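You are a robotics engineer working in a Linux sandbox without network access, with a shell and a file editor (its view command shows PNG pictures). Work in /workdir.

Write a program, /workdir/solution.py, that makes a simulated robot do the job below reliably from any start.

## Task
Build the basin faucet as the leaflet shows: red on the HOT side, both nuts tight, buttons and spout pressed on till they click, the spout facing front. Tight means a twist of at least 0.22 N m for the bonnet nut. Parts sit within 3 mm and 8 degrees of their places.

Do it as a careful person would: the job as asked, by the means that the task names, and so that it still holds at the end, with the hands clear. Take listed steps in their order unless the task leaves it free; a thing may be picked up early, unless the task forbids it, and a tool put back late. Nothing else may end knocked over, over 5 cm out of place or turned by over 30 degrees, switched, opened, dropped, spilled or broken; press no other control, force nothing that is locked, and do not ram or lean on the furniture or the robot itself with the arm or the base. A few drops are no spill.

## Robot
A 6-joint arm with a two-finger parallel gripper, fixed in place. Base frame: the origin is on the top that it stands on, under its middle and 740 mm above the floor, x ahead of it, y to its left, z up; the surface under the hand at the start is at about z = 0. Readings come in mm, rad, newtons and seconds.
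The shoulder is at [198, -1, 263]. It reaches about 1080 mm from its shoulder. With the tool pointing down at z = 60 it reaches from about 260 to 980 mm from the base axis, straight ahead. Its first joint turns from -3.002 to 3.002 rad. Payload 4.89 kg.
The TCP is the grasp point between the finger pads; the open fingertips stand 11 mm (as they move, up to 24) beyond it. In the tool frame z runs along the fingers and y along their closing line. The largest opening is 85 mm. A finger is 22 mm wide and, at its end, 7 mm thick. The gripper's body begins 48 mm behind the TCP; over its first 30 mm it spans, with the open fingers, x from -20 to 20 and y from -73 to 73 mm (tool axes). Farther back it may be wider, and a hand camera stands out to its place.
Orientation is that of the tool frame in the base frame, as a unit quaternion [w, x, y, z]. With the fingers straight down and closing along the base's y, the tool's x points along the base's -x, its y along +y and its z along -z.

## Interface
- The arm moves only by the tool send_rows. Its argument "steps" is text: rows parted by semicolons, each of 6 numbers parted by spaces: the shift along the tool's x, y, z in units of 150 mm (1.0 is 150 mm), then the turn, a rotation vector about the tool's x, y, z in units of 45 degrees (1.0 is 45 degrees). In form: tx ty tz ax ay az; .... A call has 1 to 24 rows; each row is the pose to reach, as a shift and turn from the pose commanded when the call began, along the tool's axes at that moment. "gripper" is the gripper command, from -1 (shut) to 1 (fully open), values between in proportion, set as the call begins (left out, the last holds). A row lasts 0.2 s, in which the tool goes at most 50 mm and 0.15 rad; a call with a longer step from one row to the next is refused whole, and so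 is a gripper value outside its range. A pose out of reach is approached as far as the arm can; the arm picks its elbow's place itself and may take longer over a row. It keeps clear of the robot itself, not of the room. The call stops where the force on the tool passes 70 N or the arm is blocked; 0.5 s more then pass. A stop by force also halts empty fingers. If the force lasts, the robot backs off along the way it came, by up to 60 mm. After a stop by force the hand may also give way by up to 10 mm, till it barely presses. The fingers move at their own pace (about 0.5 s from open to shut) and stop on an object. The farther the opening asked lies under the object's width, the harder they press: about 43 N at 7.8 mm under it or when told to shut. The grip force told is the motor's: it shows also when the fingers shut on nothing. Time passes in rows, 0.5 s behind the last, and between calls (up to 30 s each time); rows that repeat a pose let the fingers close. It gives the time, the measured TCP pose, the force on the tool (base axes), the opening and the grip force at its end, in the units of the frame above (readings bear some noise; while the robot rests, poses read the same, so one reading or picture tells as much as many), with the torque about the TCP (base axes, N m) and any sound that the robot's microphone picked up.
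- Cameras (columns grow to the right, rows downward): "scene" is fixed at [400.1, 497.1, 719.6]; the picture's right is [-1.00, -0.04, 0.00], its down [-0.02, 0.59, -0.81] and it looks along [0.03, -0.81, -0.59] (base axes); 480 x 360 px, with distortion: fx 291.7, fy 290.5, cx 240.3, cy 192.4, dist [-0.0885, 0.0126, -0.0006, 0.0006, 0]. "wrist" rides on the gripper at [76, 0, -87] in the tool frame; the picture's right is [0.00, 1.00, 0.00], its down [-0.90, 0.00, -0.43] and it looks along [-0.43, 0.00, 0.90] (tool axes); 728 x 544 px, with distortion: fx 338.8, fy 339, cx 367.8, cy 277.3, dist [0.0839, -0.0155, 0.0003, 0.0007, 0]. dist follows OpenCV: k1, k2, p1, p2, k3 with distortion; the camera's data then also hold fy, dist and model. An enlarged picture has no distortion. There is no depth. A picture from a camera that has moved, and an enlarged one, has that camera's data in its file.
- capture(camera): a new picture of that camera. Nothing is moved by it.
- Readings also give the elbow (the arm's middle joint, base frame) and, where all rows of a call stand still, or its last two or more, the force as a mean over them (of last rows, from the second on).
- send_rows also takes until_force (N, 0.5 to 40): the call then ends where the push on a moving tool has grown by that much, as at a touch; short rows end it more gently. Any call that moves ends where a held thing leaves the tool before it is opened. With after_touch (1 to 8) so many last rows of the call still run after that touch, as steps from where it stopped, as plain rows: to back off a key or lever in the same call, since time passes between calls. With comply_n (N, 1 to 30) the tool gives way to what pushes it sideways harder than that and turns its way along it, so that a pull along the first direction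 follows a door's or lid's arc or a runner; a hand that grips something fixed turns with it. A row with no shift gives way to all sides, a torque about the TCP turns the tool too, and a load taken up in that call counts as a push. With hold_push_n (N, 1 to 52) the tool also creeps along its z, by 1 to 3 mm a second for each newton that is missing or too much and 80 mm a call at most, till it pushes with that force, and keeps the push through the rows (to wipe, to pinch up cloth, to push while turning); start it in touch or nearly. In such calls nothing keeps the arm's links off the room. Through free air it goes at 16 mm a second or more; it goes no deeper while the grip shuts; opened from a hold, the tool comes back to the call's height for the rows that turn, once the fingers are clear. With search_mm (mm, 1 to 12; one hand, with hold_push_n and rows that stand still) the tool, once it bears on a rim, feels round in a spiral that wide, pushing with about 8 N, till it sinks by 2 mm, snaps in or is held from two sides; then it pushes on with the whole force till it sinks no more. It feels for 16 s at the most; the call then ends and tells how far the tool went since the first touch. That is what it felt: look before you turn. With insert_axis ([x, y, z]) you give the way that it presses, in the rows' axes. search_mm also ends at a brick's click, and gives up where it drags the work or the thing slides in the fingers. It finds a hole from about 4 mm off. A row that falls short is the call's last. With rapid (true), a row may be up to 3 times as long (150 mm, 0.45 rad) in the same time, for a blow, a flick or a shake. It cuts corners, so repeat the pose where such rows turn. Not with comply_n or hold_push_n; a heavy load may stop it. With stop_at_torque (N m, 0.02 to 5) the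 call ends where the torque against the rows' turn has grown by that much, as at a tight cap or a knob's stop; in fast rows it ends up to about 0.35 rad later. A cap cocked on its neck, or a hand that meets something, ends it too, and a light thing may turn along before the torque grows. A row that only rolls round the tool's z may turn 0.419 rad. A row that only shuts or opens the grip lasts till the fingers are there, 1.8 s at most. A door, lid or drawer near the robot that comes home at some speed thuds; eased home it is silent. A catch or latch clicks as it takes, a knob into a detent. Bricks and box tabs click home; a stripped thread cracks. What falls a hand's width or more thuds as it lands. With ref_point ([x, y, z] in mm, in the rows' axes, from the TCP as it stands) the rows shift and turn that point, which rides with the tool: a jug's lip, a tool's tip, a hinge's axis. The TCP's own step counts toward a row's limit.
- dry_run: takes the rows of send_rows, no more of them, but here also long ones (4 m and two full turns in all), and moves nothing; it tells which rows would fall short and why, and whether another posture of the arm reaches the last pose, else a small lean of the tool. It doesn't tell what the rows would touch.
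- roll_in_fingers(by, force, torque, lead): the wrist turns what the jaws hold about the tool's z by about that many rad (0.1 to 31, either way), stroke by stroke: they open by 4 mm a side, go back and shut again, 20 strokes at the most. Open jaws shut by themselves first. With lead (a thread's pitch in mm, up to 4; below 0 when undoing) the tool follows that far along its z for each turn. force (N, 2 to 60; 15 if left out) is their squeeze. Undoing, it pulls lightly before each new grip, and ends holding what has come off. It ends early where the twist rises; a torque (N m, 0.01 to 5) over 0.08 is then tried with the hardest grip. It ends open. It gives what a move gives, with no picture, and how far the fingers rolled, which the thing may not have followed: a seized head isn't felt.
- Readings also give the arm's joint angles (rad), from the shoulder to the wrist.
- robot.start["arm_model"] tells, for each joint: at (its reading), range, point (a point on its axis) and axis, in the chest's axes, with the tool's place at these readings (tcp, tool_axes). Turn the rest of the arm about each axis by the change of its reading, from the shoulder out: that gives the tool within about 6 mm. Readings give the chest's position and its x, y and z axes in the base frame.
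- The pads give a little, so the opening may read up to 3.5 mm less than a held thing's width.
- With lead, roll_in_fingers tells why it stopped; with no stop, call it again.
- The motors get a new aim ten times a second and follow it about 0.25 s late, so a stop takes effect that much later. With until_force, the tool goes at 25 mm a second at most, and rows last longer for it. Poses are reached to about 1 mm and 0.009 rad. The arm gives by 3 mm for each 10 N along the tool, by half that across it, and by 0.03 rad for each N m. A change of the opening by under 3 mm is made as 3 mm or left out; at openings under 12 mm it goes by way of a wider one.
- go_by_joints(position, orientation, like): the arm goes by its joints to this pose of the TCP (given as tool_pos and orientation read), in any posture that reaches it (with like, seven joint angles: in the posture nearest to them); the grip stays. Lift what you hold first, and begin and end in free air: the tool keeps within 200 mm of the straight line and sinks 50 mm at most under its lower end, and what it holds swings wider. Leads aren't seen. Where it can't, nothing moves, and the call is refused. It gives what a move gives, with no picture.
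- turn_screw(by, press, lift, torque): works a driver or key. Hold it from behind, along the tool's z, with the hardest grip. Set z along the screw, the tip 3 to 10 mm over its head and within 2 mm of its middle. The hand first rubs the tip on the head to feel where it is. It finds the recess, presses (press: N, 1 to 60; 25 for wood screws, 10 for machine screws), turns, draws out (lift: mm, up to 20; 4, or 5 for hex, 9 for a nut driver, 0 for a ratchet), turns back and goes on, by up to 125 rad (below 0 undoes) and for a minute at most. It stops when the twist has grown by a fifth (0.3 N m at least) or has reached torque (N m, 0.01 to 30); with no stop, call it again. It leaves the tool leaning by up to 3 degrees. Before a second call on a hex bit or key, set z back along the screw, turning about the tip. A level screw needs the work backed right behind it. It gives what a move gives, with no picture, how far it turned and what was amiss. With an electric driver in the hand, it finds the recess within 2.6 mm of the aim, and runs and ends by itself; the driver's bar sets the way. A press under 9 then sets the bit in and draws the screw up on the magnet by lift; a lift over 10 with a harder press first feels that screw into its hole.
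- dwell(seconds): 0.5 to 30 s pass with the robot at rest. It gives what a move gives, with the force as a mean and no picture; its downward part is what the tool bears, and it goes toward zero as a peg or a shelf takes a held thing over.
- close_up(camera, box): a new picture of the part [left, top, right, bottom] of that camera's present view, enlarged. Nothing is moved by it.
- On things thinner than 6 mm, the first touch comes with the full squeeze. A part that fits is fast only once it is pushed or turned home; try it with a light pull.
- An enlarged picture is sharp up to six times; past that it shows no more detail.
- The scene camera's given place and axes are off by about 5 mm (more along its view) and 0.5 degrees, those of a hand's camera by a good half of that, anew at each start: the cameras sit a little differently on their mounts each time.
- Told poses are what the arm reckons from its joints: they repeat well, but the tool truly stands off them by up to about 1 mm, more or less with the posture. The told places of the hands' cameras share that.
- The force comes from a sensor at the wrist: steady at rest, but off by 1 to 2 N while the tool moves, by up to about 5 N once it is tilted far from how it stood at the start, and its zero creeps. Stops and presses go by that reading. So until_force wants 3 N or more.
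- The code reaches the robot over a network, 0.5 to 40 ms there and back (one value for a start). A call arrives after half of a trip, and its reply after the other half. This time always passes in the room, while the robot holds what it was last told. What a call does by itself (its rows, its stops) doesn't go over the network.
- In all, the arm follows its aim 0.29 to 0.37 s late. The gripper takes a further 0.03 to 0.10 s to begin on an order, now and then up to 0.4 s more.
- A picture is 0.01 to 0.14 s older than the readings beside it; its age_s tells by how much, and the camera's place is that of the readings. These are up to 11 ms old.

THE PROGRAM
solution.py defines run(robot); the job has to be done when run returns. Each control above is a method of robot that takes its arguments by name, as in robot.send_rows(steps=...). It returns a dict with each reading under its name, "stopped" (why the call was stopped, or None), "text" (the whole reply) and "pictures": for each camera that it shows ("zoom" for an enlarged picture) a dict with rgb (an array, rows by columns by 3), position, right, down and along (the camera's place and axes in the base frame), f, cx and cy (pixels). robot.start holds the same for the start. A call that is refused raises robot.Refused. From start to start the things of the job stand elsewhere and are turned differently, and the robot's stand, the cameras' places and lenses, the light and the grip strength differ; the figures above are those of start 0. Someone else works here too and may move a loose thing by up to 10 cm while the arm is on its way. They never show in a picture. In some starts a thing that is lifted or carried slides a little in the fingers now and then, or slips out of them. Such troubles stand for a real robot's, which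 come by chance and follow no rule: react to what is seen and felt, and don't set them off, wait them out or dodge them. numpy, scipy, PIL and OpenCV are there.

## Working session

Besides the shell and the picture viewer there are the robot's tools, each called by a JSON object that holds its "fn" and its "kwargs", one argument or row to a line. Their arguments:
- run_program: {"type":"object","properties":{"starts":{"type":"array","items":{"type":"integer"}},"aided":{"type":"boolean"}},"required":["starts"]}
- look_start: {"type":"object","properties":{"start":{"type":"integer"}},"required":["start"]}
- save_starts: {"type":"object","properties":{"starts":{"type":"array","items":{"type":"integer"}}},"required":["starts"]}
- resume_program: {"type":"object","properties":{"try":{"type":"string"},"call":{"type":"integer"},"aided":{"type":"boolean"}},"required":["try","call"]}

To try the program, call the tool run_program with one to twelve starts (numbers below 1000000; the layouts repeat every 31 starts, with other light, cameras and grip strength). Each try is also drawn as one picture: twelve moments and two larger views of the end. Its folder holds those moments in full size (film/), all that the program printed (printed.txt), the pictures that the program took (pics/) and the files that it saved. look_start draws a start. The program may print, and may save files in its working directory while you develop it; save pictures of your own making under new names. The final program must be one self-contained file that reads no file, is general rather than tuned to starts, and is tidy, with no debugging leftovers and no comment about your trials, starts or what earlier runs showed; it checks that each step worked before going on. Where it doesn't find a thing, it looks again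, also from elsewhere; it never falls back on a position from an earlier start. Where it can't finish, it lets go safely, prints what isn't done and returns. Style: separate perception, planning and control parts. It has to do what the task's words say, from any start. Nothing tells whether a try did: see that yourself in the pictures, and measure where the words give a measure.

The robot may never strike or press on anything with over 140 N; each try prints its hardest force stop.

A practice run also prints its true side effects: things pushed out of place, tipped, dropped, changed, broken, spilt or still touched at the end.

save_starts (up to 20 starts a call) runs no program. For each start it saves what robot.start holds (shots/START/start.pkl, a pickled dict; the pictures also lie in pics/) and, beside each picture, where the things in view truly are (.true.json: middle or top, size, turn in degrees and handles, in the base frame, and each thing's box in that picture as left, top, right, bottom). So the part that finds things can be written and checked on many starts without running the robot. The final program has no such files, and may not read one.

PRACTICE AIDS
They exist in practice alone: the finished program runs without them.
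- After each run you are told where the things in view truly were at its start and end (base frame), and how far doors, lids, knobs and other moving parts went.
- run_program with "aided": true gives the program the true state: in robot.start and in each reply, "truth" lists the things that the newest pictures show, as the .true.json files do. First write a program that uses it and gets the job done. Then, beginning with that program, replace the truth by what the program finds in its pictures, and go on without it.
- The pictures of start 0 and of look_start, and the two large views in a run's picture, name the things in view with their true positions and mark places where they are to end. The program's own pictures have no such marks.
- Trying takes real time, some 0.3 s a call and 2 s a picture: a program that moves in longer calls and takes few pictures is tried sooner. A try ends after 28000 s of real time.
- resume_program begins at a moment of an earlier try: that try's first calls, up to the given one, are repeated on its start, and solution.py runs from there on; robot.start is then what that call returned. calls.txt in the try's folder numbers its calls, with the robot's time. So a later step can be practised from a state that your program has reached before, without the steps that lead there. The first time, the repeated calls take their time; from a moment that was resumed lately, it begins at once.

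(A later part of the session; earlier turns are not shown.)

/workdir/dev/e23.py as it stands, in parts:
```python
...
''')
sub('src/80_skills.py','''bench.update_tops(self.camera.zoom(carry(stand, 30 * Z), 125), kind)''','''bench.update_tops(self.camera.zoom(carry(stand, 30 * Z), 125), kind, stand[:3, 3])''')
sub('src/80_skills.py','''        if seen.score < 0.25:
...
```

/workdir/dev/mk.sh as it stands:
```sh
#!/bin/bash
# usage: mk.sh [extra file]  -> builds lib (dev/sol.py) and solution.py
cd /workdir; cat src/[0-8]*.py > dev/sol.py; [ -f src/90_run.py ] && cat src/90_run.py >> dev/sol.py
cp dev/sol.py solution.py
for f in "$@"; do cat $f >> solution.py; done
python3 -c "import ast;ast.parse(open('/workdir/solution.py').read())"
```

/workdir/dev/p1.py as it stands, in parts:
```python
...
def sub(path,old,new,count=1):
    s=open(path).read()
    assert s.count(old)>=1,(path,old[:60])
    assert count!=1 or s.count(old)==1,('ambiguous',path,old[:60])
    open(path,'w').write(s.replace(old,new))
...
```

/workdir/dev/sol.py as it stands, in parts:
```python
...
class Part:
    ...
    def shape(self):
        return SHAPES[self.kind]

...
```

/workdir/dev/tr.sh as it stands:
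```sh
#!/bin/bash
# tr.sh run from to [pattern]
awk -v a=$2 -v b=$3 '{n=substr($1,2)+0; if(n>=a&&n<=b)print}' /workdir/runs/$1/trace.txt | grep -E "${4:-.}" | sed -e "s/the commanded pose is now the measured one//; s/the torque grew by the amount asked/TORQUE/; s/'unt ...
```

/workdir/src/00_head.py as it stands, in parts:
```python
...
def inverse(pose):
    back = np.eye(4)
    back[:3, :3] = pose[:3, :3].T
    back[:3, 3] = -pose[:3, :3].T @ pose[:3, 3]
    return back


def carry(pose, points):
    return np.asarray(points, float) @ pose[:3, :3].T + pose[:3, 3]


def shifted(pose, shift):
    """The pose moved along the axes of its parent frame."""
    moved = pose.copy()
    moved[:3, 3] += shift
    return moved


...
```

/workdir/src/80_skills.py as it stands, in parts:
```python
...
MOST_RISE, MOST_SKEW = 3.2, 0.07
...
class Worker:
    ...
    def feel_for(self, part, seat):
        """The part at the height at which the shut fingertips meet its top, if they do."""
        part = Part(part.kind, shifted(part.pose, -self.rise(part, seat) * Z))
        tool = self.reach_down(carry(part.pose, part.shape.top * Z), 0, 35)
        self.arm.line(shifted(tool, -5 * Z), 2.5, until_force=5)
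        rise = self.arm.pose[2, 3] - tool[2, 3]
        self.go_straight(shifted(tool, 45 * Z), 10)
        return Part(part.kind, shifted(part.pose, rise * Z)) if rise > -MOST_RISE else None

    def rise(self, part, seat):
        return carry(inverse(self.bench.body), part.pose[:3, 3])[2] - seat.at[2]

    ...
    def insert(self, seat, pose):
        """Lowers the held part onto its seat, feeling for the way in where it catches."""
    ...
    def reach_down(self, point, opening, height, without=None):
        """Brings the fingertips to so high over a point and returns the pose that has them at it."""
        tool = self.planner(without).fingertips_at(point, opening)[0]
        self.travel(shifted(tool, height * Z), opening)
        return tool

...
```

```bash
cd /workdir; W=260 dev/tr.sh 045_start143 81 160 | cut -c1-250; cat src/10_shapes.py | sed -n 150,292p
```

```text
[81 178s] odd [(' spout', (-218.7, -129.9), [-5.0, 27.0], 92, 162.0)]
[81 178s] bench handle[112 133]0.82, blue bu[214 195]0.61, nut[-162 -151]0.61, cover[318 32]0.57, cover[185 3]0.54, red car[-87 149]0.38, rod[-296 69]0.29
[83 187s] odd [(' spout', (-218.7, -129.9), [-5.0, 27.0], 92, 162.0)]
[83 187s] bench handle[112 133]0.80, spout[-219 -131]0.74 L92, cover[184 3]0.73, blue bu[213 195]0.66, nut[-162 -153]0.65, red car[-88 149]0.60, cover[318 32]0.51, nut[-209 -147]0.41, rod[-296 69]0.26
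[83 187s] search spout [ 449.03 -214.37 287.1 ] -> None (9.4s)
[85 194s] truth [('et nut', (-209.7, -146.9), 0.0, 0, 168.0), (' spout', (-218.7, -129.9), -5.0, 92, 162.0)]
[85 194s] odd [(' spout', (-218.7, -129.9), [-5.0, 27.0], 92, 162.0)]
[85 194s] bench spout[-218 -131]0.90 L92, nut[-162 -152]0.89, nut[-208 -147]0.57, rod[-296 69]0.23
[86 194s] truth [('et nut', (-209.7, -146.9), 0.0, 0, 168.0), (' spout', (-218.7, -129.9), -5.0, 92, 162.0)]
[86 194s] pinpoint -> spout@[-166.9 -199.8 13.4] lean91.5 q0.94 
[88 201s] truth [('et nut', (-209.7, -146.9), 0.0, 0, 168.0), (' spout', (-218.7, -129.9), -5.0, 92, 162.0)]
[91 208s] truth [('et nut', (-209.7, -146.9), 0.0, 0, 168.0), (' spout', (-218.7, -129.9), -5.0, 92, 162.0)]
[91 208s] fit_freely -> spout@[-168. -199. 20.8] lean98.1 q0.99 
[91 208s] grasps spout@[-168. -199. 20.8] lean98.1 q0.90 spout -> [] (1.5s)
[91 208s] drag spout@[-168. -199. 20.8] lean98.1 q0.45 -> [, [0.87 0.5 0. ]] 
[93 217s] send 16 {uf: 4} [-170.2 -194.3 51. ] j6 -1.927 F [-0.2, 0.2, 1.5] Mz 0.02 w 0.0 g 31.9 
[94 219s] drag_clear spout@[-168. -199. 20.8] lean98.1 q0.45 -> None 
[94 219s] SETBACK there was no room to take the spout
[97 223s] part_on_axis -> spout@[ 0.1 -6.1 58. ] lean0.5 q0.15 
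[99 227s] part_on_axis -> spout@[-0. -6.2 58.1] lean0.4 q0.14 (1.9s)
[101 233s] part_on_axis -> spout@[-0. -6.2 58.1] lean0.4 q0.14 (2.8s)
[103 239s] part_on_axis -> spout@[-0. -6.2 58.1] lean0.4 q0.14 (3.7s)
[103 239s] inspect spout 30 -> None (9.8s)
[105 246s] truth [('et nut', (-209.7, -146.9), 0.0, 0, 168.0), (' spout', (-218.7, -129.9), -5.0, 92, 162.0)]
[105 246s] odd [(' spout', (-218.7, -129.9), [-5.0, 27.0], 92, 162.0)]
[105 246s] bench spout[-215 -129]0.92 L92, nut[-162 -152]0.80, nut[-208 -147]0.55, rod[-296 69]0.21
[106 246s] truth [('et nut', (-209.7, -146.9), 0.0, 0, 168.0), (' spout', (-218.7, -129.9), -5.0, 92, 162.0)]
[106 246s] pinpoint -> spout@[-166. -199.2 13.4] lean91.5 q0.97 
[108 252s] truth [('et nut', (-209.7, -146.9), 0.0, 0, 168.0), (' spout', (-218.7, -129.9), -5.0, 92, 162.0)]
[110 257s] truth [('et nut', (-209.7, -146.9), 0.0, 0, 168.0), (' spout', (-218.7, -129.9), -5.0, 92, 162.0)]
[110 257s] fit_freely -> spout@[-166.3 -199.6 13.4] lean91.5 q0.96 
[110 257s] grasps spout@[-166.3 -199.6 13.4] lean91.5 q0.92 spout -> [] (1.7s)
[110 257s] drag spout@[-166.3 -199.6 13.4] lean91.5 q0.46 -> [, [0.87 0.5 0. ]] 
[112 265s] send 16 {uf: 4} [-174.7 -192.5 49.5] j6 2.789 F [0.7, 0.0, 1.3] Mz 0.0 w 0.0 g 29.5 stopped in row 15: touch
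[113 267s] send 16 {'hold_push_n': 5} [-178. -194.8 49.3] j6 2.794 F [0.1, -0.7, 2.3] Mz -0.01 w 0.0 g 0.1 stops so far: 1, the hardest at 70 N | stopped in row 5: the force on the tool passed its limit at 70 N (the readings are from after the stop);
[114 269s] send 6 [-177.4 -194.9 99.2] j6 2.794 F [0.3, -0.3, 0.4] Mz -0.02 w 0.0 g 0.1 stops so far: 1, the hardest at 70 N
[114 269s] drag_clear spout@[-166.3 -199.6 13.4] lean91.5 q0.46 -> None 
[114 269s] SETBACK there was no room to take the spout
[115 270s] send 5 [-177.6 -194.8 139.2] j6 2.794 F [-0.2, -0.3, 0.0] Mz -0.01 w 0.0 g 0.0 stops so far: 1, the hardest at 70 N
[116 273s] send 12 {g: 0.41} [ 1.9 -45.2 288.2] j6 2.791 F [0.1, 0.3, 0.9] Mz -0.01 w 59.6 g 0.1 stops so far: 1, the hardest at 70 N
[117 273s] part_on_axis -> spout@[-0.4 -6.2 56.9] lean0.6 q0.14 
[118 277s] send 13 {g: 0.41} [ -0.1 -44.7 287.8] j6 1.597 F [0.2, 0.4, 1.3] Mz 0.0 w 59.6 g 0.0 stops so far: 1, the hardest at 70 N
[119 277s] part_on_axis -> spout@[-0.1 -6. 57.7] lean0.3 q0.14 
[120 282s] send 13 {g: 0.41} [ -0.1 -44.8 287.5] j6 0.405 F [0.2, -0.1, 0.5] Mz 0.02 w 59.6 g 0.2 stops so far: 1, the hardest at 70 N
[121 282s] part_on_axis -> spout@[-0.1 -6. 57.7] lean0.8 q0.14 (2.2s)
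[122 288s] send 13 {g: 0.41} [ -0.3 -44.8 287.3] j6 -0.801 F [0.1, -0.3, 1.0] Mz 0.0 w 59.6 g 0.0 stops so far: 1, the hardest at 70 N
[123 288s] part_on_axis -> spout@[-0.2 -6.1 57.4] lean0.3 q0.14 (3.8s)
[123 288s] inspect spout 30 -> None (8.6s)
[124 295s] send 12 {g: 0.41} [-217.6 -130.2 151.2] j6 -0.799 F [0.1, 0.7, 0.9] Mz 0.01 w 59.6 g 0.1 stops so far: 1, the hardest at 70 N
[125 295s] truth [('et nut', (-209.7, -146.9), 0.0, 0, 168.0), (' spout', (-216.7, -130.9), -5.0, 92, 160.0)]
[125 295s] odd [(' spout', (-216.7, -130.9), [-5.0, 27.0], 92, 160.0)]
[125 295s] bench spout[-214 -134]0.88 L92, nut[-162 -152]0.79, rod[-296 69]0.19
[126 295s] truth [('et nut', (-209.7, -146.9), 0.0, 0, 168.0), (' spout', (-216.7, -130.9), -5.0, 92, 160.0)]
[126 295s] pinpoint -> spout@[-167.1 -203.8 13.4] lean91.5 q0.95 
[127 300s] send 13 [-217.4 -129.9 151.2] j6 0.4 F [0.0, 0.2, 0.4] Mz 0.0 w 59.6 g 0.1 stops so far: 1, the hardest at 70 N
[128 300s] truth [('et nut', (-209.7, -146.9), 0.0, 0, 168.0), (' spout', (-216.7, -130.9), -5.0, 92, 160.0)]
[129 305s] send 22 [-217.4 -129.7 150.8] j6 -2.002 F [0.4, 0.3, 0.9] Mz -0.01 w 59.6 g 0.1 stops so far: 1, the hardest at 70 N
[130 305s] truth [('et nut', (-209.7, -146.9), 0.0, 0, 168.0), (' spout', (-216.7, -130.9), -5.0, 92, 160.0)]
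[130 305s] fit_freely -> spout@[-167.7 -201.9 20.4] lean97.7 q0.99 
[130 305s] grasps spout@[-167.7 -201.9 20.4] lean97.7 q0.88 spout -> [Grasp(c13.3 o34 w16 fit1 tilt54 [37.69 -0. 50.31]), Grasp(c13.9 o34 w16 fit1 tilt54 [37.69 0. 50.31]), Grasp(c14.0 o34 w16 fit1 tilt54 [47.4 -0. 57.37])] 
[132 311s] send 22 {g: -0.2} [-288.6 -144.8 91.5] j6 0.14 F [0.6, -0.9, 1.9] Mz -0.09 w 33.5 g 0.1 stops so far: 1, the hardest at 70 N
[133 311s] pinpoint -> spout@[-169. -202.2 20.4] lean97.7 q0.85 
[134 312s] send 2 [-289.1 -142.1 91.6] j6 0.154 F [1.0, -0.6, 1.4] Mz -0.06 w 33.5 g 0.1 stops so far: 1, the hardest at 70 N
[135 317s] send 19 {uf: 6} [-241.5 -163.8 36.5] j6 0.155 F [0.4, -0.8, 2.1] Mz -0.12 w 33.5 g 0.0 stops so far: 1, the hardest at 70 N | stopped in row 18: touch
[136 318s] send 4 [-288. -142.4 91. ] j6 0.154 F [0.5, -0.7, 1.6] Mz -0.1 w 33.5 g 0.1 stops so far: 1, the hardest at 70 N
[136 318s] SETBACK the fingers met something on their way to the spout
[137 320s] send 6 [-288.1 -142.8 131. ] j6 0.154 F [0.9, -1.0, 0.8] Mz -0.1 w 33.5 g 0.0 stops so far: 1, the hardest at 70 N
[138 323s] send 14 {g: 0.41} [ 0.6 -45.7 287. ] j6 0.148 F [0.6, 0.5, 0.7] Mz 0.0 w 59.6 g 0.0 stops so far: 1, the hardest at 70 N
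[139 323s] part_on_axis -> spout@[ 0.1 -6. 58. ] lean0.2 q0.14 
[140 327s] send 11 {g: 0.41} [ 0.9 -45.1 286.9] j6 -0.799 F [0.1, 0.2, 1.0] Mz 0.01 w 59.6 g 0.1 stops so far: 1, the hardest at 70 N
[141 327s] part_on_axis -> spout@[ 0.1 -5.9 57.8] lean0.2 q0.14 (1.9s)
[142 334s] send 19 {g: 0.41} [ 0.9 -45.4 287.6] j6 1.199 F [0.5, 0.2, 0.8] Mz -0.01 w 59.6 g 0.2 stops so far: 1, the hardest at 70 N
[143 334s] part_on_axis -> spout@[ 0.2 -6. 58.5] lean0.1 q0.13 (2.7s)
[144 342s] send 24 {g: 0.41} [ -0. -45.4 287.4] j6 -1.745 F [-0.3, 0.1, 0.8] Mz -0.01 w 59.6 g 0.0 stops so far: 1, the hardest at 70 N
[145 343s] send 4 {g: 0.41} [ -0. -45.4 287.3] j6 -2.0 F [0.1, 0.6, 0.6] Mz -0.01 w 59.6 g 0.1 stops so far: 1, the hardest at 70 N
[146 343s] part_on_axis -> spout@[ 0.2 -5.9 58.2] lean0.4 q0.14 (3.6s)
[146 343s] inspect spout 30 -> None (9.5s)
[147 350s] send 12 {g: 0.41} [-216.9 -131.2 157.4] j6 -2.0 F [0.1, 0.4, 0.9] Mz 0.01 w 59.6 g 0.2 stops so far: 1, the hardest at 70 N
[148 350s] truth [('et nut', (-207.7, -146.9), 0.0, 0, 168.0), (' spout', (-216.7, -130.9), -5.0, 92, 160.0)]
[148 350s] odd [(' spout', (-216.7, -130.9), [-5.0, 27.0], 92, 160.0)]
[148 350s] bench spout[-215 -134]0.88 L92, nut[-162 -152]0.71, rod[-296 69]0.17
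[149 350s] truth [('et nut', (-207.7, -146.9), 0.0, 0, 168.0), (' spout', (-216.7, -130.9), -5.0, 92, 160.0)]
[149 350s] pinpoint -> spout@[-167.1 -205.2 13.4] lean91.5 q0.95 
[150 358s] send 13 [-216.9 -131.1 157.3] j6 -0.799 F [-0.3, 0.3, 1.0] Mz 0.01 w 59.6 g 0.1 stops so far: 1, the hardest at 70 N
[151 358s] truth [('et nut', (-207.7, -146.9), 0.0, 0, 168.0), (' spout', (-216.7, -130.9), -5.0, 92, 160.0)]
[152 361s] send 13 [-216.9 -131. 157.2] j6 0.4 F [-0.3, 0.2, 0.7] Mz 0.0 w 59.6 g 0.0 stops so far: 1, the hardest at 70 N
[153 361s] truth [('et nut', (-207.7, -146.9), 0.0, 0, 168.0), (' spout', (-216.7, -130.9), -5.0, 92, 160.0)]
[153 361s] fit_freely -> spout@[-167.6 -201.8 20.4] lean97.8 q0.99 
[153 361s] grasps spout@[-167.6 -201.8 20.4] lean97.8 q0.88 spout -> [Grasp(c12.9 o34 w16 fit1 tilt54 [37.69 -0. 50.31]), Grasp(c13.4 o34 w16 fit1 tilt54 [37.69 0. 50.31]), Grasp(c13.7 o34 w16 fit1 tilt54 [47.4 -0. 57.37])] 
[155 365s] send 11 {g: -0.2} [-282.4 -148.6 97.9] j6 0.152 F [1.0, -0.6, 1.7] Mz -0.04 w 33.5 g 0.0 stops so far: 1, the hardest at 70 N
[156 365s] pinpoint -> spout@[-169.4 -202.2 20.4] lean97.8 q0.83 
[157 366s] send 2 [-283.8 -147. 98. ] j6 0.161 F [0.7, -0.7, 2.0] Mz -0.06 w 34.0 g 0.0 stops so far: 1, the hardest at 70 N
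[158 371s] send 20 {uf: 6} [-228.3 -170.8 36.3] j6 0.164 F [1.3, -1.3, 3.7] Mz -0.15 w 34.0 g 0.0 stops so far: 1, the hardest at 70 N | stopped in row 20: touch
[159 372s] send 4 [-282.3 -147.1 97.7] j6 0.161 F [1.0, -0.5, 1.6] Mz -0.05 w 33.5 g 0.1 stops so far: 1, the hardest at 70 N
[159 372s] SETBACK the fingers met something on their way to the spout
[160 374s] send 6 [-282.6 -147.2 137.9] j6 0.161 F [0.5, -0.6, 0.8] Mz -0.11 w 34.0 g 0.0 stops so far: 1, the hardest at 70 N

    @cached_property
    def middle(self):
        return (self.skin[0].min(0) + self.skin[0].max(0)) / 2

    @cached_property
    def top(self):
        return self.skin[0][:, 2].max()

    @cached_property
    def radius(self):
        return np.linalg.norm(self.skin[0] - self.middle, axis=1).max()

    def hides(self, points, eye, depth=None):
        """Which points the shape covers from the eye."""
        steps = np.geomspace(0.6, depth or 2 * self.radius, 48)
        rays = points[:, None] + steps[:, None] * unit(eye - points)[:, None]
        return np.any([solid.contains(carry(inverse(solid.pose), rays)).any(1) for solid in self.solids], 0)

    def outline(self, eye):
        pieces = [(solid.pose, *solid.outline(carry(inverse(solid.pose), eye), self.spacing)) for solid in self.solids]
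        points = np.vstack([carry(pose, points) for pose, points, _ in pieces])
        tangents = np.vstack([tangents @ pose[:3, :3].T for pose, _, tangents in pieces])
        shown = ~self.hides(points, eye)
        return points[shown], tangents[shown]

    def face(self, eye, most=260):
        """Points of the surface that the eye sees, with their apparent areas and their materials."""
        points, normals, materials = self.skin
        areas = (normals * unit(eye - points)).sum(1)
        chosen = np.flatnonzero(areas > 0.15 * np.linalg.norm(normals, axis=1))
        chosen = chosen[np.linspace(0, len(chosen) - 1, min(most, len(chosen))).astype(int)]
        chosen = chosen[~self.hides(points[chosen], eye)]
        return points[chosen], areas[chosen], materials[chosen]


CREASE = True


def cartridge_shape(colour):
    return Shape(Turned((0, 0, colour), (8, 0), (9, 1), (9, 26, "any"), (12.5, 26, None, CREASE),
                        (12.5, 29, None, CREASE), (8.5, 29, colour, CREASE), (8.5, 46), (7.5, 47),
                        (4, 47, "any", CREASE), (4, 73), (3, 74), (0, 74)))


def button_shape(colour):
    return Shape(Turned((0, 9, "any"), (4.3, 9), (4.3, 1.1, None, CREASE), (5.4, 0, colour, CREASE), (9, 0, None, CREASE),
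                        (9, 10, None, CREASE), (8.5, 13.5), (5, 14.7), (0, 15.2)), spacing=0.8)


def handle_shape():
    hub = Turned((4.3, 0, "white", CREASE), (10.5, 0), (10.5, 17), (9.5, 18), (4.3, 18, "any", CREASE))
    arms = [Turned((0, 9, "white"), (3.8, 9), (5.7, 23.5), (5.7, 26), (3.3, 28.5), (0, 28.5),
                   pose=frame(Z, level(k * np.pi / 2), 9.5 * Z)) for k in range(4)]
    return Shape(hub, *arms)


BEND = [(40 - 40 * np.cos(angle), 0, 106 + 40 * np.sin(angle)) for angle in np.linspace(0, np.pi, 9)]


def spout_shape(girth=1.0, material="chrome"):
    socket = Turned((7.8 * girth, 0, material), (12.5 * girth, 0), (12.5 * girth, 24, None, CREASE),
                    (9.5 * girth, 34, None, CREASE), (7.8 * girth, 34))
    nozzle = Turned((0, 0, material), (10 * girth, 0), (10 * girth, 12, None, CREASE), (0, 12), pose=rigid((80, 0, 86)))
    return Shape(socket, nozzle, Pipe([(0, 0, 34), *BEND, (80, 0, 98)], 8 * girth, material), spacing=2.0)


BOSS_X = {"red": -52.0, "blue": 52.0}
PLATE_TOP, BOSS_TOP, SPIGOT_TOP, GUIDE_TOP = 50.0, 64.0, 78.0, 55.0
SPIGOT_AT, GUIDE_AT = (0.0, -6.0), (0.0, 18.0)
THREAD_PITCH, THREAD_LENGTH = 1.5, 4.5

# The body's x runs from HOT to COLD, its y to the back.
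BODY = Shape(
    Slab(160, 54, 28, PLATE_TOP, "any", rounding=28),
    *(Turned((9.5, 40, "any"), (13.3, 40), (13.3, PLATE_TOP, "brass"), (13.3, BOSS_TOP - 1), (12.5, BOSS_TOP),
             (9.5, BOSS_TOP, "any", CREASE), pose=rigid((x, 0, 0))) for x in BOSS_X.values()),
    Turned((0, 40, "brass"), (7.5, 40), (7.5, SPIGOT_TOP - 1.2), (6.3, SPIGOT_TOP), (0, SPIGOT_TOP),
           pose=rigid((*SPIGOT_AT, 0))))
RACK = Shape(
    Slab(210, 55, 0, 22, "wood"),
    *(Turned((9.5, 21.9, "any"), (10, 21.9), (10, 22), (9.5, 22, None, CREASE), pose=rigid((x, 0, 0)))
      for x in (-78.75, -26.25)))
RACK_TOP = 22.0
RACKED = {"spout": (78.75, 0, RACK_TOP), "rod": (26.25, 0, 4)}

KNOB_PROFILE = ((4.5, 100), (5.8, 102), (6.5, 112), (6.5, 115), (4, 118, None, CREASE), (0, 118))
KNOB = Shape(Turned((0, 100, "chrome"), *KNOB_PROFILE), spacing=0.7)

SHAPES = {
    "red cartridge": cartridge_shape("red"),
    "blue cartridge": cartridge_shape("blue"),
    "nut": Shape(Turned((13.5, 0, "brass", CREASE), (18, 0), (18, 13.3), (17.3, 14), (9, 14, "any", CREASE),
                        (9, 7), (13.5, 7))),
    "cover": Shape(Turned((0, 26, "any"), (20, 22), (20, 0, None, CREASE), (22.5, 0), (22.5, 24), (21.6, 27.8),
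                          (19, 31, "white"), (15.1, 33.2), (10.5, 34), (9, 34, "any", CREASE), (9, 33.5, "dark"), (0, 33.5))),
    "handle": handle_shape(),
    "red button": button_shape("red"),
    "blue button": button_shape("blue"),
    "seal": Shape(Turned((7.8, 1, "rubber"), (8.8, 0), (11.5, 0), (12.5, 1), (12.5, 8), (11.5, 9), (8.8, 9),
                         (7.8, 8)), spacing=1.0),
    "spout": spout_shape(),
    "rod": Shape(Turned((0, 0, "chrome"), (2, 0), (2, 100), *KNOB_PROFILE)),
}
# Lying chrome mirrors the table along its sides, so that only a bright core of it shows.
CORES = {"spout": spout_shape(0.7, "white"),
         "rod": Shape(Turned((0, 0, "white"), (1.4, 0), (1.4, 101), (4.2, 102), (4.6, 115), (2.8, 117.5), (0, 117.5)))}
# Points along their axes, each with the radius there.
SPINES = {"spout": np.array([(0, 0, z, 12.5 if z < 25 else 8) for z in (2, 4, 8, 14, 22, *range(36, 100, 10))]
                            + [(*point, 8) for point in BEND] + [(80, 0, z, 10) for z in (96, 92, 88)]),
          "rod": np.array([(0, 0, z, 2 if z < 100 else 6) for z in (2, *range(4, 99, 7), *range(103, 116, 2))])}
# How far a part's axis leans, in degrees, in each way that it can lie other than standing.
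TOPPLED_LEANS = {"red cartridge": (82, 100), "blue cartridge": (82, 100), "red button": (90, 180),
                 "blue button": (90, 180), "nut": (90, 180), "cover": (90, 180), "handle": (), "seal": (90,),
                 "rod": (87.5,), "spout": (91.5, -91.5)}

MOST_OPENING, FINGER_BOXES, CAMERA_AT = 85.0, 10, (76, 0, -87)


def fingertip(opening):
    """How far the fingertips stand beyond the TCP."""
    return float(np.sqrt(57.15 ** 2 - (opening / 2 - 5) ** 2) - 32.5)


@cache
def hand_boxes(opening):
    """The hand as boxes in the tool frame, each as its lowest and highest corner: pads, other finger links, the rest."""
    tip, inner = fingertip(opening), opening / 2
    finger = [((-11, inner, tip - 37.5), (11, inner + 7, tip)),
              ((-7, inner + 7, tip - 38), (7, inner + 13, tip - 7)),
              ((-14, inner + 1, tip - 47), (14, inner + 14, tip - 38)),
              ((-14, inner + 10, tip - 62), (14, inner + 33, tip - 43)),
              ((-20, min(inner, 8), -60), (20, inner + 36, tip - 58))]
    mirrored = [((a[0], -b[1], a[2]), (b[0], -a[1], b[2])) for a, b in finger]
    rest = [((-20, -74, -98), (20, 74, -48)), ((-38, -38, -200), (38, 38, -98)), ((-58, -15, -121), (-33, 15, -79)),
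            ((38, -15, -124), (100, 15, -81))]
    return np.array([box for pair in zip(finger, mirrored) for box in pair] + rest, float)


def box_corners(box):
    return lattice(*box.T)
```

```bash
cd /workdir; cat dev/p1.py; cat > dev/e24.py <<'EOF'
import sys; sys.path.insert(0,'dev'); from p1 import *
sub('src/80_skills.py','''        """The part at the height at which the shut fingertips meet its top, if they do."""
        part = Part(part.kind, shifted(part.pose, -self.rise(part, seat) * Z))
        tool = self.reach_down(carry(part.pose, part.shape.top * Z), 0, 35)
''','''        """The part at the height at which the shut fingertips meet its top, if they do. They keep off the spout."""
        part, body = Part(part.kind, shifted(part.pose, -self.rise(part, seat) * Z)), self.bench.body
        x, y, z = carry(inverse(body) @ part.pose, part.shape.top * Z)
        tool = self.reach_down(carry(body, (x, max(y, seat.at[1] - 1), z)), 0, 35)
''')
sub('src/80_skills.py','''rise * Z)) if rise > -MOST_RISE else None''','''rise * Z)) if -MOST_RISE < rise < seat.mouth + 3 else None''')
EOF
python3 dev/e24.py; grep -n "def feel_for" -A11 src/80_skills.py; cat src/00_head.py | sed -n 1,60p; cat src/90_run.py
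```

```text
import re
def sub(path,old,new,count=1):
    s=open(path).read()
    assert s.count(old)>=1,(path,old[:60])
    assert count!=1 or s.count(old)==1,('ambiguous',path,old[:60])
    open(path,'w').write(s.replace(old,new))
def between(path,start,end,new):
    s=open(path).read(); i=s.index(start); j=s.index(end,i) if end else len(s)
    open(path,'w').write(s[:i]+new+s[j:])
196:    def feel_for(self, part, seat):
197-        """The part at the height at which the shut fingertips meet its top, if they do. They keep off the spout."""
198-        part, body = Part(part.kind, shifted(part.pose, -self.rise(part, seat) * Z)), self.bench.body
199-        x, y, z = carry(inverse(body) @ part.pose, part.shape.top * Z)
200-        tool = self.reach_down(carry(body, (x, max(y, seat.at[1] - 1), z)), 0, 35)
201-        self.arm.line(shifted(tool, -5 * Z), 2.5, until_force=5)
202-        rise = self.arm.pose[2, 3] - tool[2, 3]
203-        self.go_straight(shifted(tool, 45 * Z), 10)
204-        return Part(part.kind, shifted(part.pose, rise * Z)) if -MOST_RISE < rise < seat.mouth + 3 else None
205-
206-    def rise(self, part, seat):
207-        return carry(inverse(self.bench.body), part.pose[:3, 3])[2] - seat.at[2]
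"""Builds the basin faucet as its leaflet shows. Lengths are in mm, angles in rad, forces in N."""
from dataclasses import dataclass, replace
from functools import cache, cached_property, partial
from itertools import product, takewhile

import cv2
import numpy as np
from scipy.optimize import minimize
from scipy.spatial import KDTree
from scipy.spatial.distance import cdist
from scipy.spatial.transform import Rotation


class Setback(Exception):
    """A step didn't go as planned."""


# =====================================================================================================================
# Geometry: poses are 4 x 4 matrices
# =====================================================================================================================

X, Y, Z = np.eye(3)
ANY_SPIN = tuple(np.radians(np.arange(0, 360, 15)))
QUARTERS = tuple(np.radians([0, 90, 180, 270]))


def rigid(shift=(0, 0, 0), turn=(0, 0, 0)):
    """The pose made of a shift and a rotation vector."""
    pose = np.eye(4)
    pose[:3, :3] = cv2.Rodrigues(np.array(turn, float))[0]
    pose[:3, 3] = shift
    return pose


UPSIDE_DOWN = rigid(turn=np.pi * Y)


def frame(x_axis, z_axis, origin=(0, 0, 0)):
    """The pose with this z axis and an x axis as near as can be to the given one."""
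    z = unit(z_axis)
    y = unit(np.cross(z, x_axis))
    pose = np.eye(4)
    pose[:3] = np.column_stack([np.cross(y, z), y, z, origin])
    return pose


def inverse(pose):
    back = np.eye(4)
    back[:3, :3] = pose[:3, :3].T
    back[:3, 3] = -pose[:3, :3].T @ pose[:3, 3]
    return back


def carry(pose, points):
    return np.asarray(points, float) @ pose[:3, :3].T + pose[:3, 3]


def shifted(pose, shift):
    """The pose moved along the axes of its parent frame."""
    moved = pose.copy()
# =====================================================================================================================
# The job
# =====================================================================================================================


def run(robot):
    worker, to_do = Worker(robot), list(LEAFLET_STEPS)
    try:
        worker.find_bench()
        worker.survey()
        while to_do:
            worker.build_in(to_do[0])
            to_do.pop(0)
        worker.check_handles()
    except (Setback, robot.Refused) as trouble:
        print(f"Giving up: {trouble}.")
    try:
        worker.let_go()
    except (Setback, robot.Refused) as trouble:
        print(f"The hand couldn't be taken clear: {trouble}.")
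    print("Not done: " + ", ".join(seat.name for seat in to_do) + "." if to_do else "The faucet is built.")
```

```bash
cd /workdir; dev/mk.sh dev/dbg.py
```

```text
(no output)
```

{"fn": "run_program", "kwargs": {
  "starts": [150,151,152,153,154,155,156,157,158,159,160,161]
}}

```text
start 150: the program ran to its end; ended at 869 s after 502 calls; force stops 0; side effects: none; picture: runs/046_start150/film.png
truly, at the start (base frame, mm): valve cartridge middle [912.0, -116.0, 37.0], turned -160.0 degrees; trim cover middle [549.0, -394.0, 17.0], turned 168.0 degrees; cross handle middle [482.0, -106.0, 9.0], turned -156.0 degrees; valve cartridge middle [736.0, -267.0, 14.0], turned 75.0 degrees; trim cover middle [312.0, -393.0, 17.0], turned -52.0 degrees; cross handle middle [356.0, -246.0, 9.0], turned 106.0 degrees; spout seal middle [626.0, -90.0, 5.0], turned 37.0 degrees; lift rod middle [805.0, -313.0, 63.0], turned 176.0 degrees; bonnet nut middle [680.0, -72.0, 7.0], turned -172.0 degrees; bonnet nut middle [749.0, -137.0, 7.0], turned -174.0 degrees; index button middle [353.0, -315.0, 8.0], turned -52.0 degrees; swan spout middle [748.0, -350.0, 98.0], turned -5.0 degrees
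truly, at the end (base frame, mm): trim cover middle [498.0, -260.0, 67.0], turned 160.0 degrees; cross handle middle [498.0, -260.0, 93.0], turned -180.0 degrees; trim cover middle [601.0, -260.0, 67.0], turned -36.0 degrees; cross handle middle [602.0, -260.0, 93.0], turned 90.0 degrees; spout seal middle [550.0, -254.0, 55.0], turned -36.0 degrees; lift rod middle [548.0, -279.0, 87.0], turned -15.0 degrees; index button middle [602.0, -260.0, 110.0], turned -103.0 degrees; index button middle [498.0, -260.0, 110.0], turned -36.0 degrees; swan spout middle [549.0, -215.0, 137.0], turned -179.0 degrees; leaflet middle [483.0, -603.0, 133.0], turned 178.0 degrees
The faucet is built.

start 151: the program ran to its end; ended at 1244 s after 709 calls; force stops 0; side effects: none; picture: runs/046_start151/film.png
truly, at the start (base frame, mm): valve cartridge middle [444.0, -232.0, 37.0], turned -74.0 degrees; trim cover middle [692.0, -96.0, 17.0], turned 175.0 degrees; cross handle middle [462.0, -337.0, 9.0], turned -103.0 degrees; valve cartridge middle [555.0, 48.0, 37.0], turned 129.0 degrees; trim cover middle [931.0, -243.0, 17.0], turned -25.0 degrees; cross handle middle [812.0, -186.0, 9.0], turned 47.0 degrees; spout seal middle [327.0, -214.0, 5.0], turned 174.0 degrees; lift rod middle [547.0, -44.0, 63.0], turned -36.0 degrees; bonnet nut middle [396.0, -117.0, 7.0], turned -21.0 degrees; index button middle [795.0, -426.0, 8.0], turned -11.0 degrees; bonnet nut middle [332.0, 13.0, 7.0], turned -71.0 degrees; swan spout middle [615.0, -41.0, 98.0], turned 144.0 degrees; valve rack middle [526.0, -29.0, 22.0], turned -36.0 degrees; leaflet middle [824.0, 27.0, 133.0], turned -41.0 degrees
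truly, at the end (base frame, mm): trim cover middle [610.0, -242.0, 67.0], turned -177.0 degrees; cross handle middle [610.0, -242.0, 93.0], turned -45.0 degrees; trim cover middle [536.0, -168.0, 67.0], turned -40.0 degrees; cross handle middle [536.0, -169.0, 93.0], turned 45.0 degrees; spout seal middle [569.0, -209.0, 55.0], turned -162.0 degrees; lift rod middle [585.0, -191.0, 87.0], turned 75.0 degrees; index button middle [536.0, -168.0, 110.0], turned -12.0 degrees; index button middle [610.0, -242.0, 110.0], turned -176.0 degrees; swan spout middle [541.0, -237.0, 137.0], turned -45.0 degrees; valve rack middle [526.0, -28.0, 22.0], turned -36.0 degrees; leaflet middle [824.0, 27.0, 133.0], turned -41.0 degrees
blue cartridge on the COLD side: the arm stopped on its way (stopped in row 16: the held thing left the tool; the commanded pose is now the measured one)
blue cartridge on the COLD side: there was no room to take the blue cartridge
blue cartridge on the COLD side: there was no room to take the blue cartridge
blue cartridge on the COLD side: there was no room to take the blue cartridge
blue cartridge on the COLD side: there was no room to take the blue cartridge
blue cartridge on the COLD side: there was no room to take the blue cartridge
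cover on the HOT side: the arm stopped on its way (stopped in row 6: the held thing left the tool; the commanded pose is now the measured one)
The faucet is built.

start 152: the program ran to its end; ended at 814 s after 445 calls; force stops 0; side effects: none; picture: runs/046_start152/film.png
truly, at the start (base frame, mm): valve cartridge middle [529.0, -69.0, 37.0], turned 124.0 degrees; trim cover middle [312.0, -265.0, 17.0], turned 121.0 degrees; cross handle middle [450.0, -107.0, 9.0], turned -86.0 degrees; valve cartridge middle [588.0, 269.0, 37.0], turned 115.0 degrees; trim cover middle [316.0, 129.0, 17.0], turned -100.0 degrees; cross handle middle [238.0, -121.0, 9.0], turned 115.0 degrees; spout seal middle [679.0, 352.0, 5.0], turned -100.0 degrees; lift rod middle [586.0, 106.0, 63.0], turned -123.0 degrees; bonnet nut middle [447.0, 171.0, 7.0], turned -72.0 degrees; bonnet nut middle [475.0, 293.0, 7.0], turned -119.0 degrees; index button middle [405.0, -229.0, 8.0], turned -37.0 degrees; swan spout middle [592.0, 38.0, 98.0], turned 57.0 degrees; valve rack middle [600.0, 128.0, 22.0], turned -123.0 degrees; leaflet middle [577.0, -243.0, 133.0], turned -135.0 degrees
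truly, at the end (base frame, mm): trim cover middle [324.0, -44.0, 67.0], turned 120.0 degrees; cross handle middle [397.0, 30.0, 93.0], turned -45.0 degrees; trim cover middle [397.0, 29.0, 67.0], turned -115.0 degrees; cross handle middle [324.0, -44.0, 93.0], turned -135.0 degrees; spout seal middle [357.0, -3.0, 55.0], turned -172.0 degrees; lift rod middle [375.0, -19.0, 87.0], turned -135.0 degrees; index button middle [397.0, 30.0, 110.0], turned -118.0 degrees; index button middle [324.0, -44.0, 110.0], turned -23.0 degrees; swan spout middle [329.0, 24.0, 137.0], turned -135.0 degrees; leaflet middle [577.0, -243.0, 133.0], turned -135.0 degrees
handle on the COLD side: the arm stopped on its way (stopped in row 3: the held thing left the tool; the commanded pose is now the measured one)
The faucet is built.

start 153: the program ran to its end; ended at 942 s after 542 calls; force stops 0; side effects: none; picture: runs/046_start153/film.png
truly, at the start (base frame, mm): valve cartridge middle [727.0, -194.0, 37.0], turned -6.0 degrees; trim cover middle [455.0, -371.0, 17.0], turned 102.0 degrees; cross handle middle [145.0, -267.0, 9.0], turned 1.0 degrees; valve cartridge middle [583.0, -315.0, 37.0], turned 141.0 degrees; trim cover middle [250.0, -148.0, 17.0], turned 143.0 degrees; cross handle middle [512.0, -119.0, 9.0], turned -14.0 degrees; lift rod middle [755.0, -349.0, 63.0], turned -158.0 degrees; bonnet nut middle [625.0, -160.0, 7.0], turned -142.0 degrees; index button middle [191.0, -406.0, 8.0], turned 7.0 degrees; bonnet nut middle [700.0, -133.0, 7.0], turned -168.0 degrees; index button middle [303.0, -350.0, 8.0], turned -28.0 degrees; swan spout middle [721.0, -408.0, 98.0], turned 22.0 degrees
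truly, at the end (base frame, mm): trim cover middle [502.0, -260.0, 67.0], turned 147.0 degrees; cross handle middle [397.0, -260.0, 93.0], turned 0.0 degrees; trim cover middle [398.0, -260.0, 67.0], turned 166.0 degrees; cross handle middle [502.0, -260.0, 93.0], turned -90.0 degrees; spout seal middle [450.0, -254.0, 55.0], turned -165.0 degrees; lift rod middle [452.0, -278.0, 87.0], turned -135.0 degrees; index button middle [502.0, -260.0, 110.0], turned 52.0 degrees; index button middle [398.0, -260.0, 110.0], turned -12.0 degrees; swan spout middle [450.0, -215.0, 137.0], turned 180.0 degrees; leaflet middle [419.0, -570.0, 133.0], turned 176.0 degrees
nut on the HOT side: the arm stopped on its way (stopped in row 5: the held thing left the tool; the commanded pose is now the measured one)
spout seal: the seal slipped out of the fingers
spout seal: the seal slipped out of the fingers
The faucet is built.

start 154: the program ran to its end; ended at 697 s after 408 calls; force stops 0; side effects: none; picture: runs/046_start154/film.png
truly, at the start (base frame, mm): valve cartridge middle [771.0, -297.0, 37.0], turned 78.0 degrees; trim cover middle [202.0, -513.0, 17.0], turned 132.0 degrees; cross handle middle [484.0, -434.0, 9.0], turned 15.0 degrees; valve cartridge middle [886.0, -204.0, 37.0], turned 74.0 degrees; trim cover middle [594.0, -381.0, 17.0], turned 108.0 degrees; cross handle middle [336.0, -439.0, 9.0], turned 81.0 degrees; spout seal middle [591.0, -115.0, 5.0], turned -66.0 degrees; lift rod middle [848.0, -391.0, 63.0], turned 166.0 degrees; bonnet nut middle [707.0, -148.0, 7.0], turned -151.0 degrees; index button middle [393.0, -317.0, 8.0], turned -151.0 degrees; bonnet nut middle [830.0, -301.0, 7.0], turned 4.0 degrees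; index button middle [512.0, -349.0, 8.0], turned 113.0 degrees; swan spout middle [786.0, -419.0, 98.0], turned -14.0 degrees
truly, at the end (base frame, mm): trim cover middle [498.0, -260.0, 67.0], turned -167.0 degrees; cross handle middle [602.0, -260.0, 93.0], turned -1.0 degrees; trim cover middle [602.0, -260.0, 67.0], turned 92.0 degrees; cross handle middle [498.0, -260.0, 93.0], turned 90.0 degrees; spout seal middle [550.0, -254.0, 55.0], turned -159.0 degrees; lift rod middle [548.0, -278.0, 87.0], turned -75.0 degrees; index button middle [602.0, -260.0, 110.0], turned -136.0 degrees; index button middle [498.0, -260.0, 110.0], turned 114.0 degrees; swan spout middle [550.0, -215.0, 137.0], turned -180.0 degrees; leaflet middle [550.0, -592.0, 133.0], turned -179.0 degrees
The faucet is built.

start 155: the program ran to its end; ended at 778 s after 441 calls; force stops 0; side effects: none; picture: runs/046_start155/film.png
truly, at the start (base frame, mm): valve cartridge middle [609.0, -323.0, 38.0], turned 36.0 degrees; trim cover middle [640.0, -164.0, 17.0], turned 74.0 degrees; cross handle middle [332.0, -367.0, 9.0], turned -95.0 degrees; valve cartridge middle [869.0, -200.0, 37.0], turned -72.0 degrees; trim cover middle [438.0, -461.0, 17.0], turned 66.0 degrees; cross handle middle [604.0, -389.0, 9.0], turned 7.0 degrees; spout seal middle [718.0, -347.0, 5.0], turned -136.0 degrees; lift rod middle [872.0, -306.0, 63.0], turned 155.0 degrees; bonnet nut middle [708.0, -75.0, 7.0], turned 42.0 degrees; index button middle [288.0, -469.0, 8.0], turned 112.0 degrees; bonnet nut middle [841.0, -130.0, 7.0], turned -161.0 degrees; index button middle [470.0, -374.0, 8.0], turned 136.0 degrees; swan spout middle [806.0, -321.0, 98.0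], turned -25.0 degrees; leaflet middle [544.0, -608.0, 133.0], turned 179.0 degrees
truly, at the end (base frame, mm): trim cover middle [603.0, -260.0, 67.0], turned 29.0 degrees; cross handle middle [498.0, -261.0, 93.0], turned -90.0 degrees; trim cover middle [498.0, -260.0, 67.0], turned 96.0 degrees; cross handle middle [602.0, -260.0, 93.0], turned 0.0 degrees; spout seal middle [550.0, -254.0, 55.0], turned -110.0 degrees; lift rod middle [552.0, -278.0, 87.0], turned 122.0 degrees; index button middle [602.0, -260.0, 110.0], turned 156.0 degrees; index button middle [498.0, -260.0, 110.0], turned 151.0 degrees; swan spout middle [549.0, -215.0, 137.0], turned -179.0 degrees; leaflet middle [544.0, -608.0, 133.0], turned 179.0 degrees
nut on the COLD side: the arm stopped on its way (stopped in row 4: the held thing left the tool; the commanded pose is now the measured one)
The faucet is built.

start 156: the program ran to its end; ended at 746 s after 432 calls; force stops 0; side effects: none; picture: runs/046_start156/film.png
truly, at the start (base frame, mm): valve cartridge middle [580.0, -123.0, 37.0], turned 59.0 degrees; trim cover middle [428.0, -368.0, 17.0], turned 88.0 degrees; cross handle middle [264.0, -181.0, 9.0], turned -160.0 degrees; valve cartridge middle [822.0, -244.0, 37.0], turned 150.0 degrees; trim cover middle [423.0, -123.0, 17.0], turned 161.0 degrees; cross handle middle [510.0, -348.0, 9.0], turned 17.0 degrees; spout seal middle [920.0, -327.0, 5.0], turned 37.0 degrees; lift rod middle [652.0, -330.0, 63.0], turned 174.0 degrees; bonnet nut middle [636.0, -64.0, 7.0], turned 99.0 degrees; index button middle [129.0, -346.0, 8.0], turned 134.0 degrees; bonnet nut middle [797.0, -106.0, 7.0], turned -108.0 degrees; index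 button middle [234.0, -251.0, 8.0], turned -43.0 degrees; swan spout middle [594.0, -366.0, 98.0], turned -6.0 degrees; leaflet middle [520.0, -548.0, 133.0], turned 178.0 degrees; valve rack middle [678.0, -333.0, 22.0], turned 174.0 degrees
truly, at the end (base frame, mm): trim cover middle [448.0, -210.0, 67.0], turned 114.0 degrees; cross handle middle [448.0, -210.0, 93.0], turned -88.0 degrees; trim cover middle [551.0, -210.0, 67.0], turned 118.0 degrees; cross handle middle [552.0, -209.0, 93.0], turned 0.0 degrees; spout seal middle [500.0, -204.0, 55.0], turned -19.0 degrees; lift rod middle [502.0, -228.0, 87.0], turned 121.0 degrees; index button middle [552.0, -210.0, 110.0], turned -166.0 degrees; index button middle [448.0, -210.0, 110.0], turned -13.0 degrees; swan spout middle [500.0, -165.0, 137.0], turned -180.0 degrees; valve rack middle [678.0, -333.0, 22.0], turned 174.0 degrees; leaflet middle [520.0, -548.0, 133.0], turned 178.0 degrees
The faucet is built.

start 157: the program ran to its end; ended at 797 s after 459 calls; force stops 0; side effects: none; picture: runs/046_start157/film.png
truly, at the start (base frame, mm): valve cartridge middle [807.0, -462.0, 37.0], turned 107.0 degrees; trim cover middle [413.0, -365.0, 17.0], turned -43.0 degrees; cross handle middle [483.0, -117.0, 9.0], turned 107.0 degrees; valve cartridge middle [889.0, -398.0, 37.0], turned -178.0 degrees; trim cover middle [581.0, -381.0, 17.0], turned 95.0 degrees; cross handle middle [203.0, -339.0, 9.0], turned 174.0 degrees; spout seal middle [701.0, -391.0, 5.0], turned -141.0 degrees; bonnet nut middle [692.0, -139.0, 7.0], turned 178.0 degrees; index button middle [325.0, -324.0, 8.0], turned 162.0 degrees; bonnet nut middle [785.0, -265.0, 7.0], turned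 -166.0 degrees; index button middle [262.0, -293.0, 8.0], turned 175.0 degrees; swan spout middle [760.0, -382.0, 98.0], turned 0.0 degrees; leaflet middle [485.0, -592.0, 133.0], turned -176.0 degrees
truly, at the end (base frame, mm): trim cover middle [497.0, -260.0, 67.0], turned -28.0 degrees; cross handle middle [498.0, -260.0, 93.0], turned 90.0 degrees; trim cover middle [602.0, -261.0, 67.0], turned 85.0 degrees; cross handle middle [602.0, -261.0, 93.0], turned -90.0 degrees; spout seal middle [550.0, -254.0, 55.0], turned -148.0 degrees; lift rod middle [548.0, -278.0, 87.0], turned -45.0 degrees; index button middle [602.0, -260.0, 110.0], turned -168.0 degrees; index button middle [498.0, -260.0, 110.0], turned -156.0 degrees; swan spout middle [549.0, -215.0, 137.0], turned -179.0 degrees; leaflet middle [485.0, -592.0, 133.0], turned -176.0 degrees
The faucet is built.

start 158: the program ran to its end; ended at 689 s after 412 calls; force stops 0; side effects: none; picture: runs/046_start158/film.png
truly, at the start (base frame, mm): valve cartridge middle [595.0, -137.0, 37.0], turned 138.0 degrees; trim cover middle [530.0, -130.0, 17.0], turned 30.0 degrees; cross handle middle [600.0, -398.0, 9.0], turned -136.0 degrees; valve cartridge middle [728.0, -453.0, 37.0], turned 103.0 degrees; trim cover middle [247.0, -182.0, 17.0], turned 175.0 degrees; cross handle middle [293.0, -494.0, 9.0], turned 128.0 degrees; spout seal middle [880.0, -124.0, 5.0], turned 122.0 degrees; lift rod middle [786.0, -302.0, 63.0], turned -179.0 degrees; bonnet nut middle [708.0, -199.0, 7.0], turned -150.0 degrees; index button middle [412.0, -352.0, 8.0], turned -49.0 degrees; bonnet nut middle [715.0, -107.0, 7.0], turned 158.0 degrees; index button middle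 [460.0, -436.0, 8.0], turned -42.0 degrees; swan spout middle [733.0, -345.0, 98.0], turned 1.0 degrees; leaflet middle [566.0, -599.0, 133.0], turned -176.0 degrees
truly, at the end (base frame, mm): trim cover middle [602.0, -260.0, 67.0], turned 30.0 degrees; cross handle middle [602.0, -260.0, 93.0], turned -90.0 degrees; trim cover middle [498.0, -260.0, 67.0], turned -170.0 degrees; cross handle middle [498.0, -260.0, 93.0], turned 179.0 degrees; spout seal middle [550.0, -254.0, 55.0], turned 159.0 degrees; lift rod middle [552.0, -278.0, 87.0], turned 134.0 degrees; index button middle [602.0, -260.0, 110.0], turned -17.0 degrees; index button middle [498.0, -260.0, 110.0], turned -27.0 degrees; swan spout middle [550.0, -215.0, 137.0], turned -180.0 degrees; leaflet middle [566.0, -599.0, 133.0], turned -176.0 degrees
The faucet is built.

start 159: the program ran to its end; ended at 918 s after 547 calls; force stops 0; side effects: none; picture: runs/046_start159/film.png
truly, at the start (base frame, mm): valve cartridge middle [601.0, -350.0, 37.0], turned 47.0 degrees; trim cover middle [513.0, -423.0, 17.0], turned 150.0 degrees; cross handle middle [398.0, -419.0, 9.0], turned 87.0 degrees; valve cartridge middle [603.0, -106.0, 37.0], turned -141.0 degrees; trim cover middle [469.0, -334.0, 17.0], turned 37.0 degrees; cross handle middle [195.0, -240.0, 9.0], turned -84.0 degrees; spout seal middle [847.0, -213.0, 5.0], turned -27.0 degrees; lift rod middle [781.0, -336.0, 63.0], turned 179.0 degrees; bonnet nut middle [760.0, -219.0, 7.0], turned 28.0 degrees; index button middle [208.0, -442.0, 8.0], turned 130.0 degrees; bonnet nut middle [793.0, -103.0, 7.0], turned -2.0 degrees; index button middle [388.0, -282.0, 8.0], turned -8.0 degrees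; swan spout middle [726.0, -376.0, 98.0], turned -2.0 degrees; leaflet middle [576.0, -596.0, 133.0], turned 178.0 degrees
truly, at the end (base frame, mm): trim cover middle [498.0, -261.0, 67.0], turned 143.0 degrees; cross handle middle [602.0, -260.0, 93.0], turned 90.0 degrees; trim cover middle [602.0, -259.0, 67.0], turned 72.0 degrees; cross handle middle [498.0, -261.0, 93.0], turned -90.0 degrees; spout seal middle [550.0, -254.0, 55.0], turned 1.0 degrees; lift rod middle [553.0, -280.0, 87.0], turned 134.0 degrees; index button middle [602.0, -260.0, 110.0], turned 177.0 degrees; index button middle [498.0, -260.0, 110.0], turned 7.0 degrees; swan spout middle [550.0, -215.0, 137.0], turned -180.0 degrees; leaflet middle [576.0, -596.0, 133.0], turned 178.0 degrees
blue cartridge on the COLD side: the arm stopped on its way (stopped in row 11: the held thing left the tool; the commanded pose is now the measured one)
The faucet is built.

start 160: the program ran to its end; ended at 784 s after 441 calls; force stops 0; side effects: none; picture: runs/046_start160/film.png
truly, at the start (base frame, mm): valve cartridge middle [376.0, -353.0, 37.0], turned 149.0 degrees; trim cover middle [223.0, -347.0, 17.0], turned 77.0 degrees; cross handle middle [374.0, -155.0, 9.0], turned 150.0 degrees; trim cover middle [112.0, -462.0, 17.0], turned -9.0 degrees; cross handle middle [260.0, -566.0, 9.0], turned 80.0 degrees; spout seal middle [610.0, -283.0, 5.0], turned 67.0 degrees; lift rod middle [643.0, -357.0, 63.0], turned 169.0 degrees; bonnet nut middle [656.0, -217.0, 7.0], turned 16.0 degrees; index button middle [303.0, -301.0, 8.0], turned -175.0 degrees; bonnet nut middle [761.0, -220.0, 7.0], turned -169.0 degrees; index button middle [405.0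, -435.0, 8.0], turned -26.0 degrees; swan spout middle [583.0, -389.0, 98.0], turned -11.0 degrees; leaflet middle [542.0, -589.0, 133.0], turned -178.0 degrees
truly, at the end (base frame, mm): trim cover middle [501.0, -260.0, 67.0], turned 91.0 degrees; cross handle middle [398.0, -260.0, 93.0], turned 180.0 degrees; trim cover middle [398.0, -259.0, 67.0], turned 6.0 degrees; cross handle middle [501.0, -260.0, 93.0], turned 90.0 degrees; lift rod middle [448.0, -278.0, 87.0], turned -59.0 degrees; index button middle [501.0, -260.0, 110.0], turned -145.0 degrees; index button middle [398.0, -260.0, 110.0], turned -26.0 degrees; swan spout middle [450.0, -215.0, 137.0], turned 180.0 degrees; leaflet middle [542.0, -589.0, 133.0], turned -178.0 degrees
The faucet is built.

start 161: the program ran to its end; ended at 797 s after 495 calls; force stops 0; side effects: none; picture: runs/046_start161/film.png
truly, at the start (base frame, mm): valve cartridge middle [879.0, -313.0, 37.0], turned 8.0 degrees; trim cover middle [549.0, -356.0, 17.0], turned -63.0 degrees; cross handle middle [366.0, -309.0, 9.0], turned 147.0 degrees; valve cartridge middle [725.0, -243.0, 37.0], turned -13.0 degrees; trim cover middle [345.0, -222.0, 17.0], turned 179.0 degrees; cross handle middle [194.0, -387.0, 9.0], turned 42.0 degrees; spout seal middle [979.0, -258.0, 5.0], turned 162.0 degrees; lift rod middle [690.0, -350.0, 63.0], turned -157.0 degrees; bonnet nut middle [653.0, -155.0, 7.0], turned -155.0 degrees; index button middle [326.0, -376.0, 8.0], turned -176.0 degrees; bonnet nut middle [821.0, -237.0, 7.0], turned 100.0 degrees; index button middle [387.0, -380.0, 8.0], turned 88.0 degrees; swan spout middle [656.0, -410.0, 98.0], turned 23.0 degrees
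truly, at the end (base frame, mm): trim cover middle [601.0, -260.0, 67.0], turned -47.0 degrees; cross handle middle [602.0, -260.0, 93.0], turned 180.0 degrees; trim cover middle [498.0, -261.0, 67.0], turned -152.0 degrees; cross handle middle [498.0, -261.0, 93.0], turned 90.0 degrees; spout seal middle [550.0, -254.0, 55.0], turned 55.0 degrees; lift rod middle [548.0, -279.0, 87.0], turned -45.0 degrees; index button middle [602.0, -260.0, 110.0], turned -146.0 degrees; index button middle [498.0, -260.0, 110.0], turned 103.0 degrees; swan spout middle [550.0, -215.0, 137.0], turned 180.0 degrees; valve rack middle [713.0, -340.0, 22.0], turned -157.0 degrees; leaflet middle [622.0, -598.0, 133.0], turned 177.0 degrees
The faucet is built.
```

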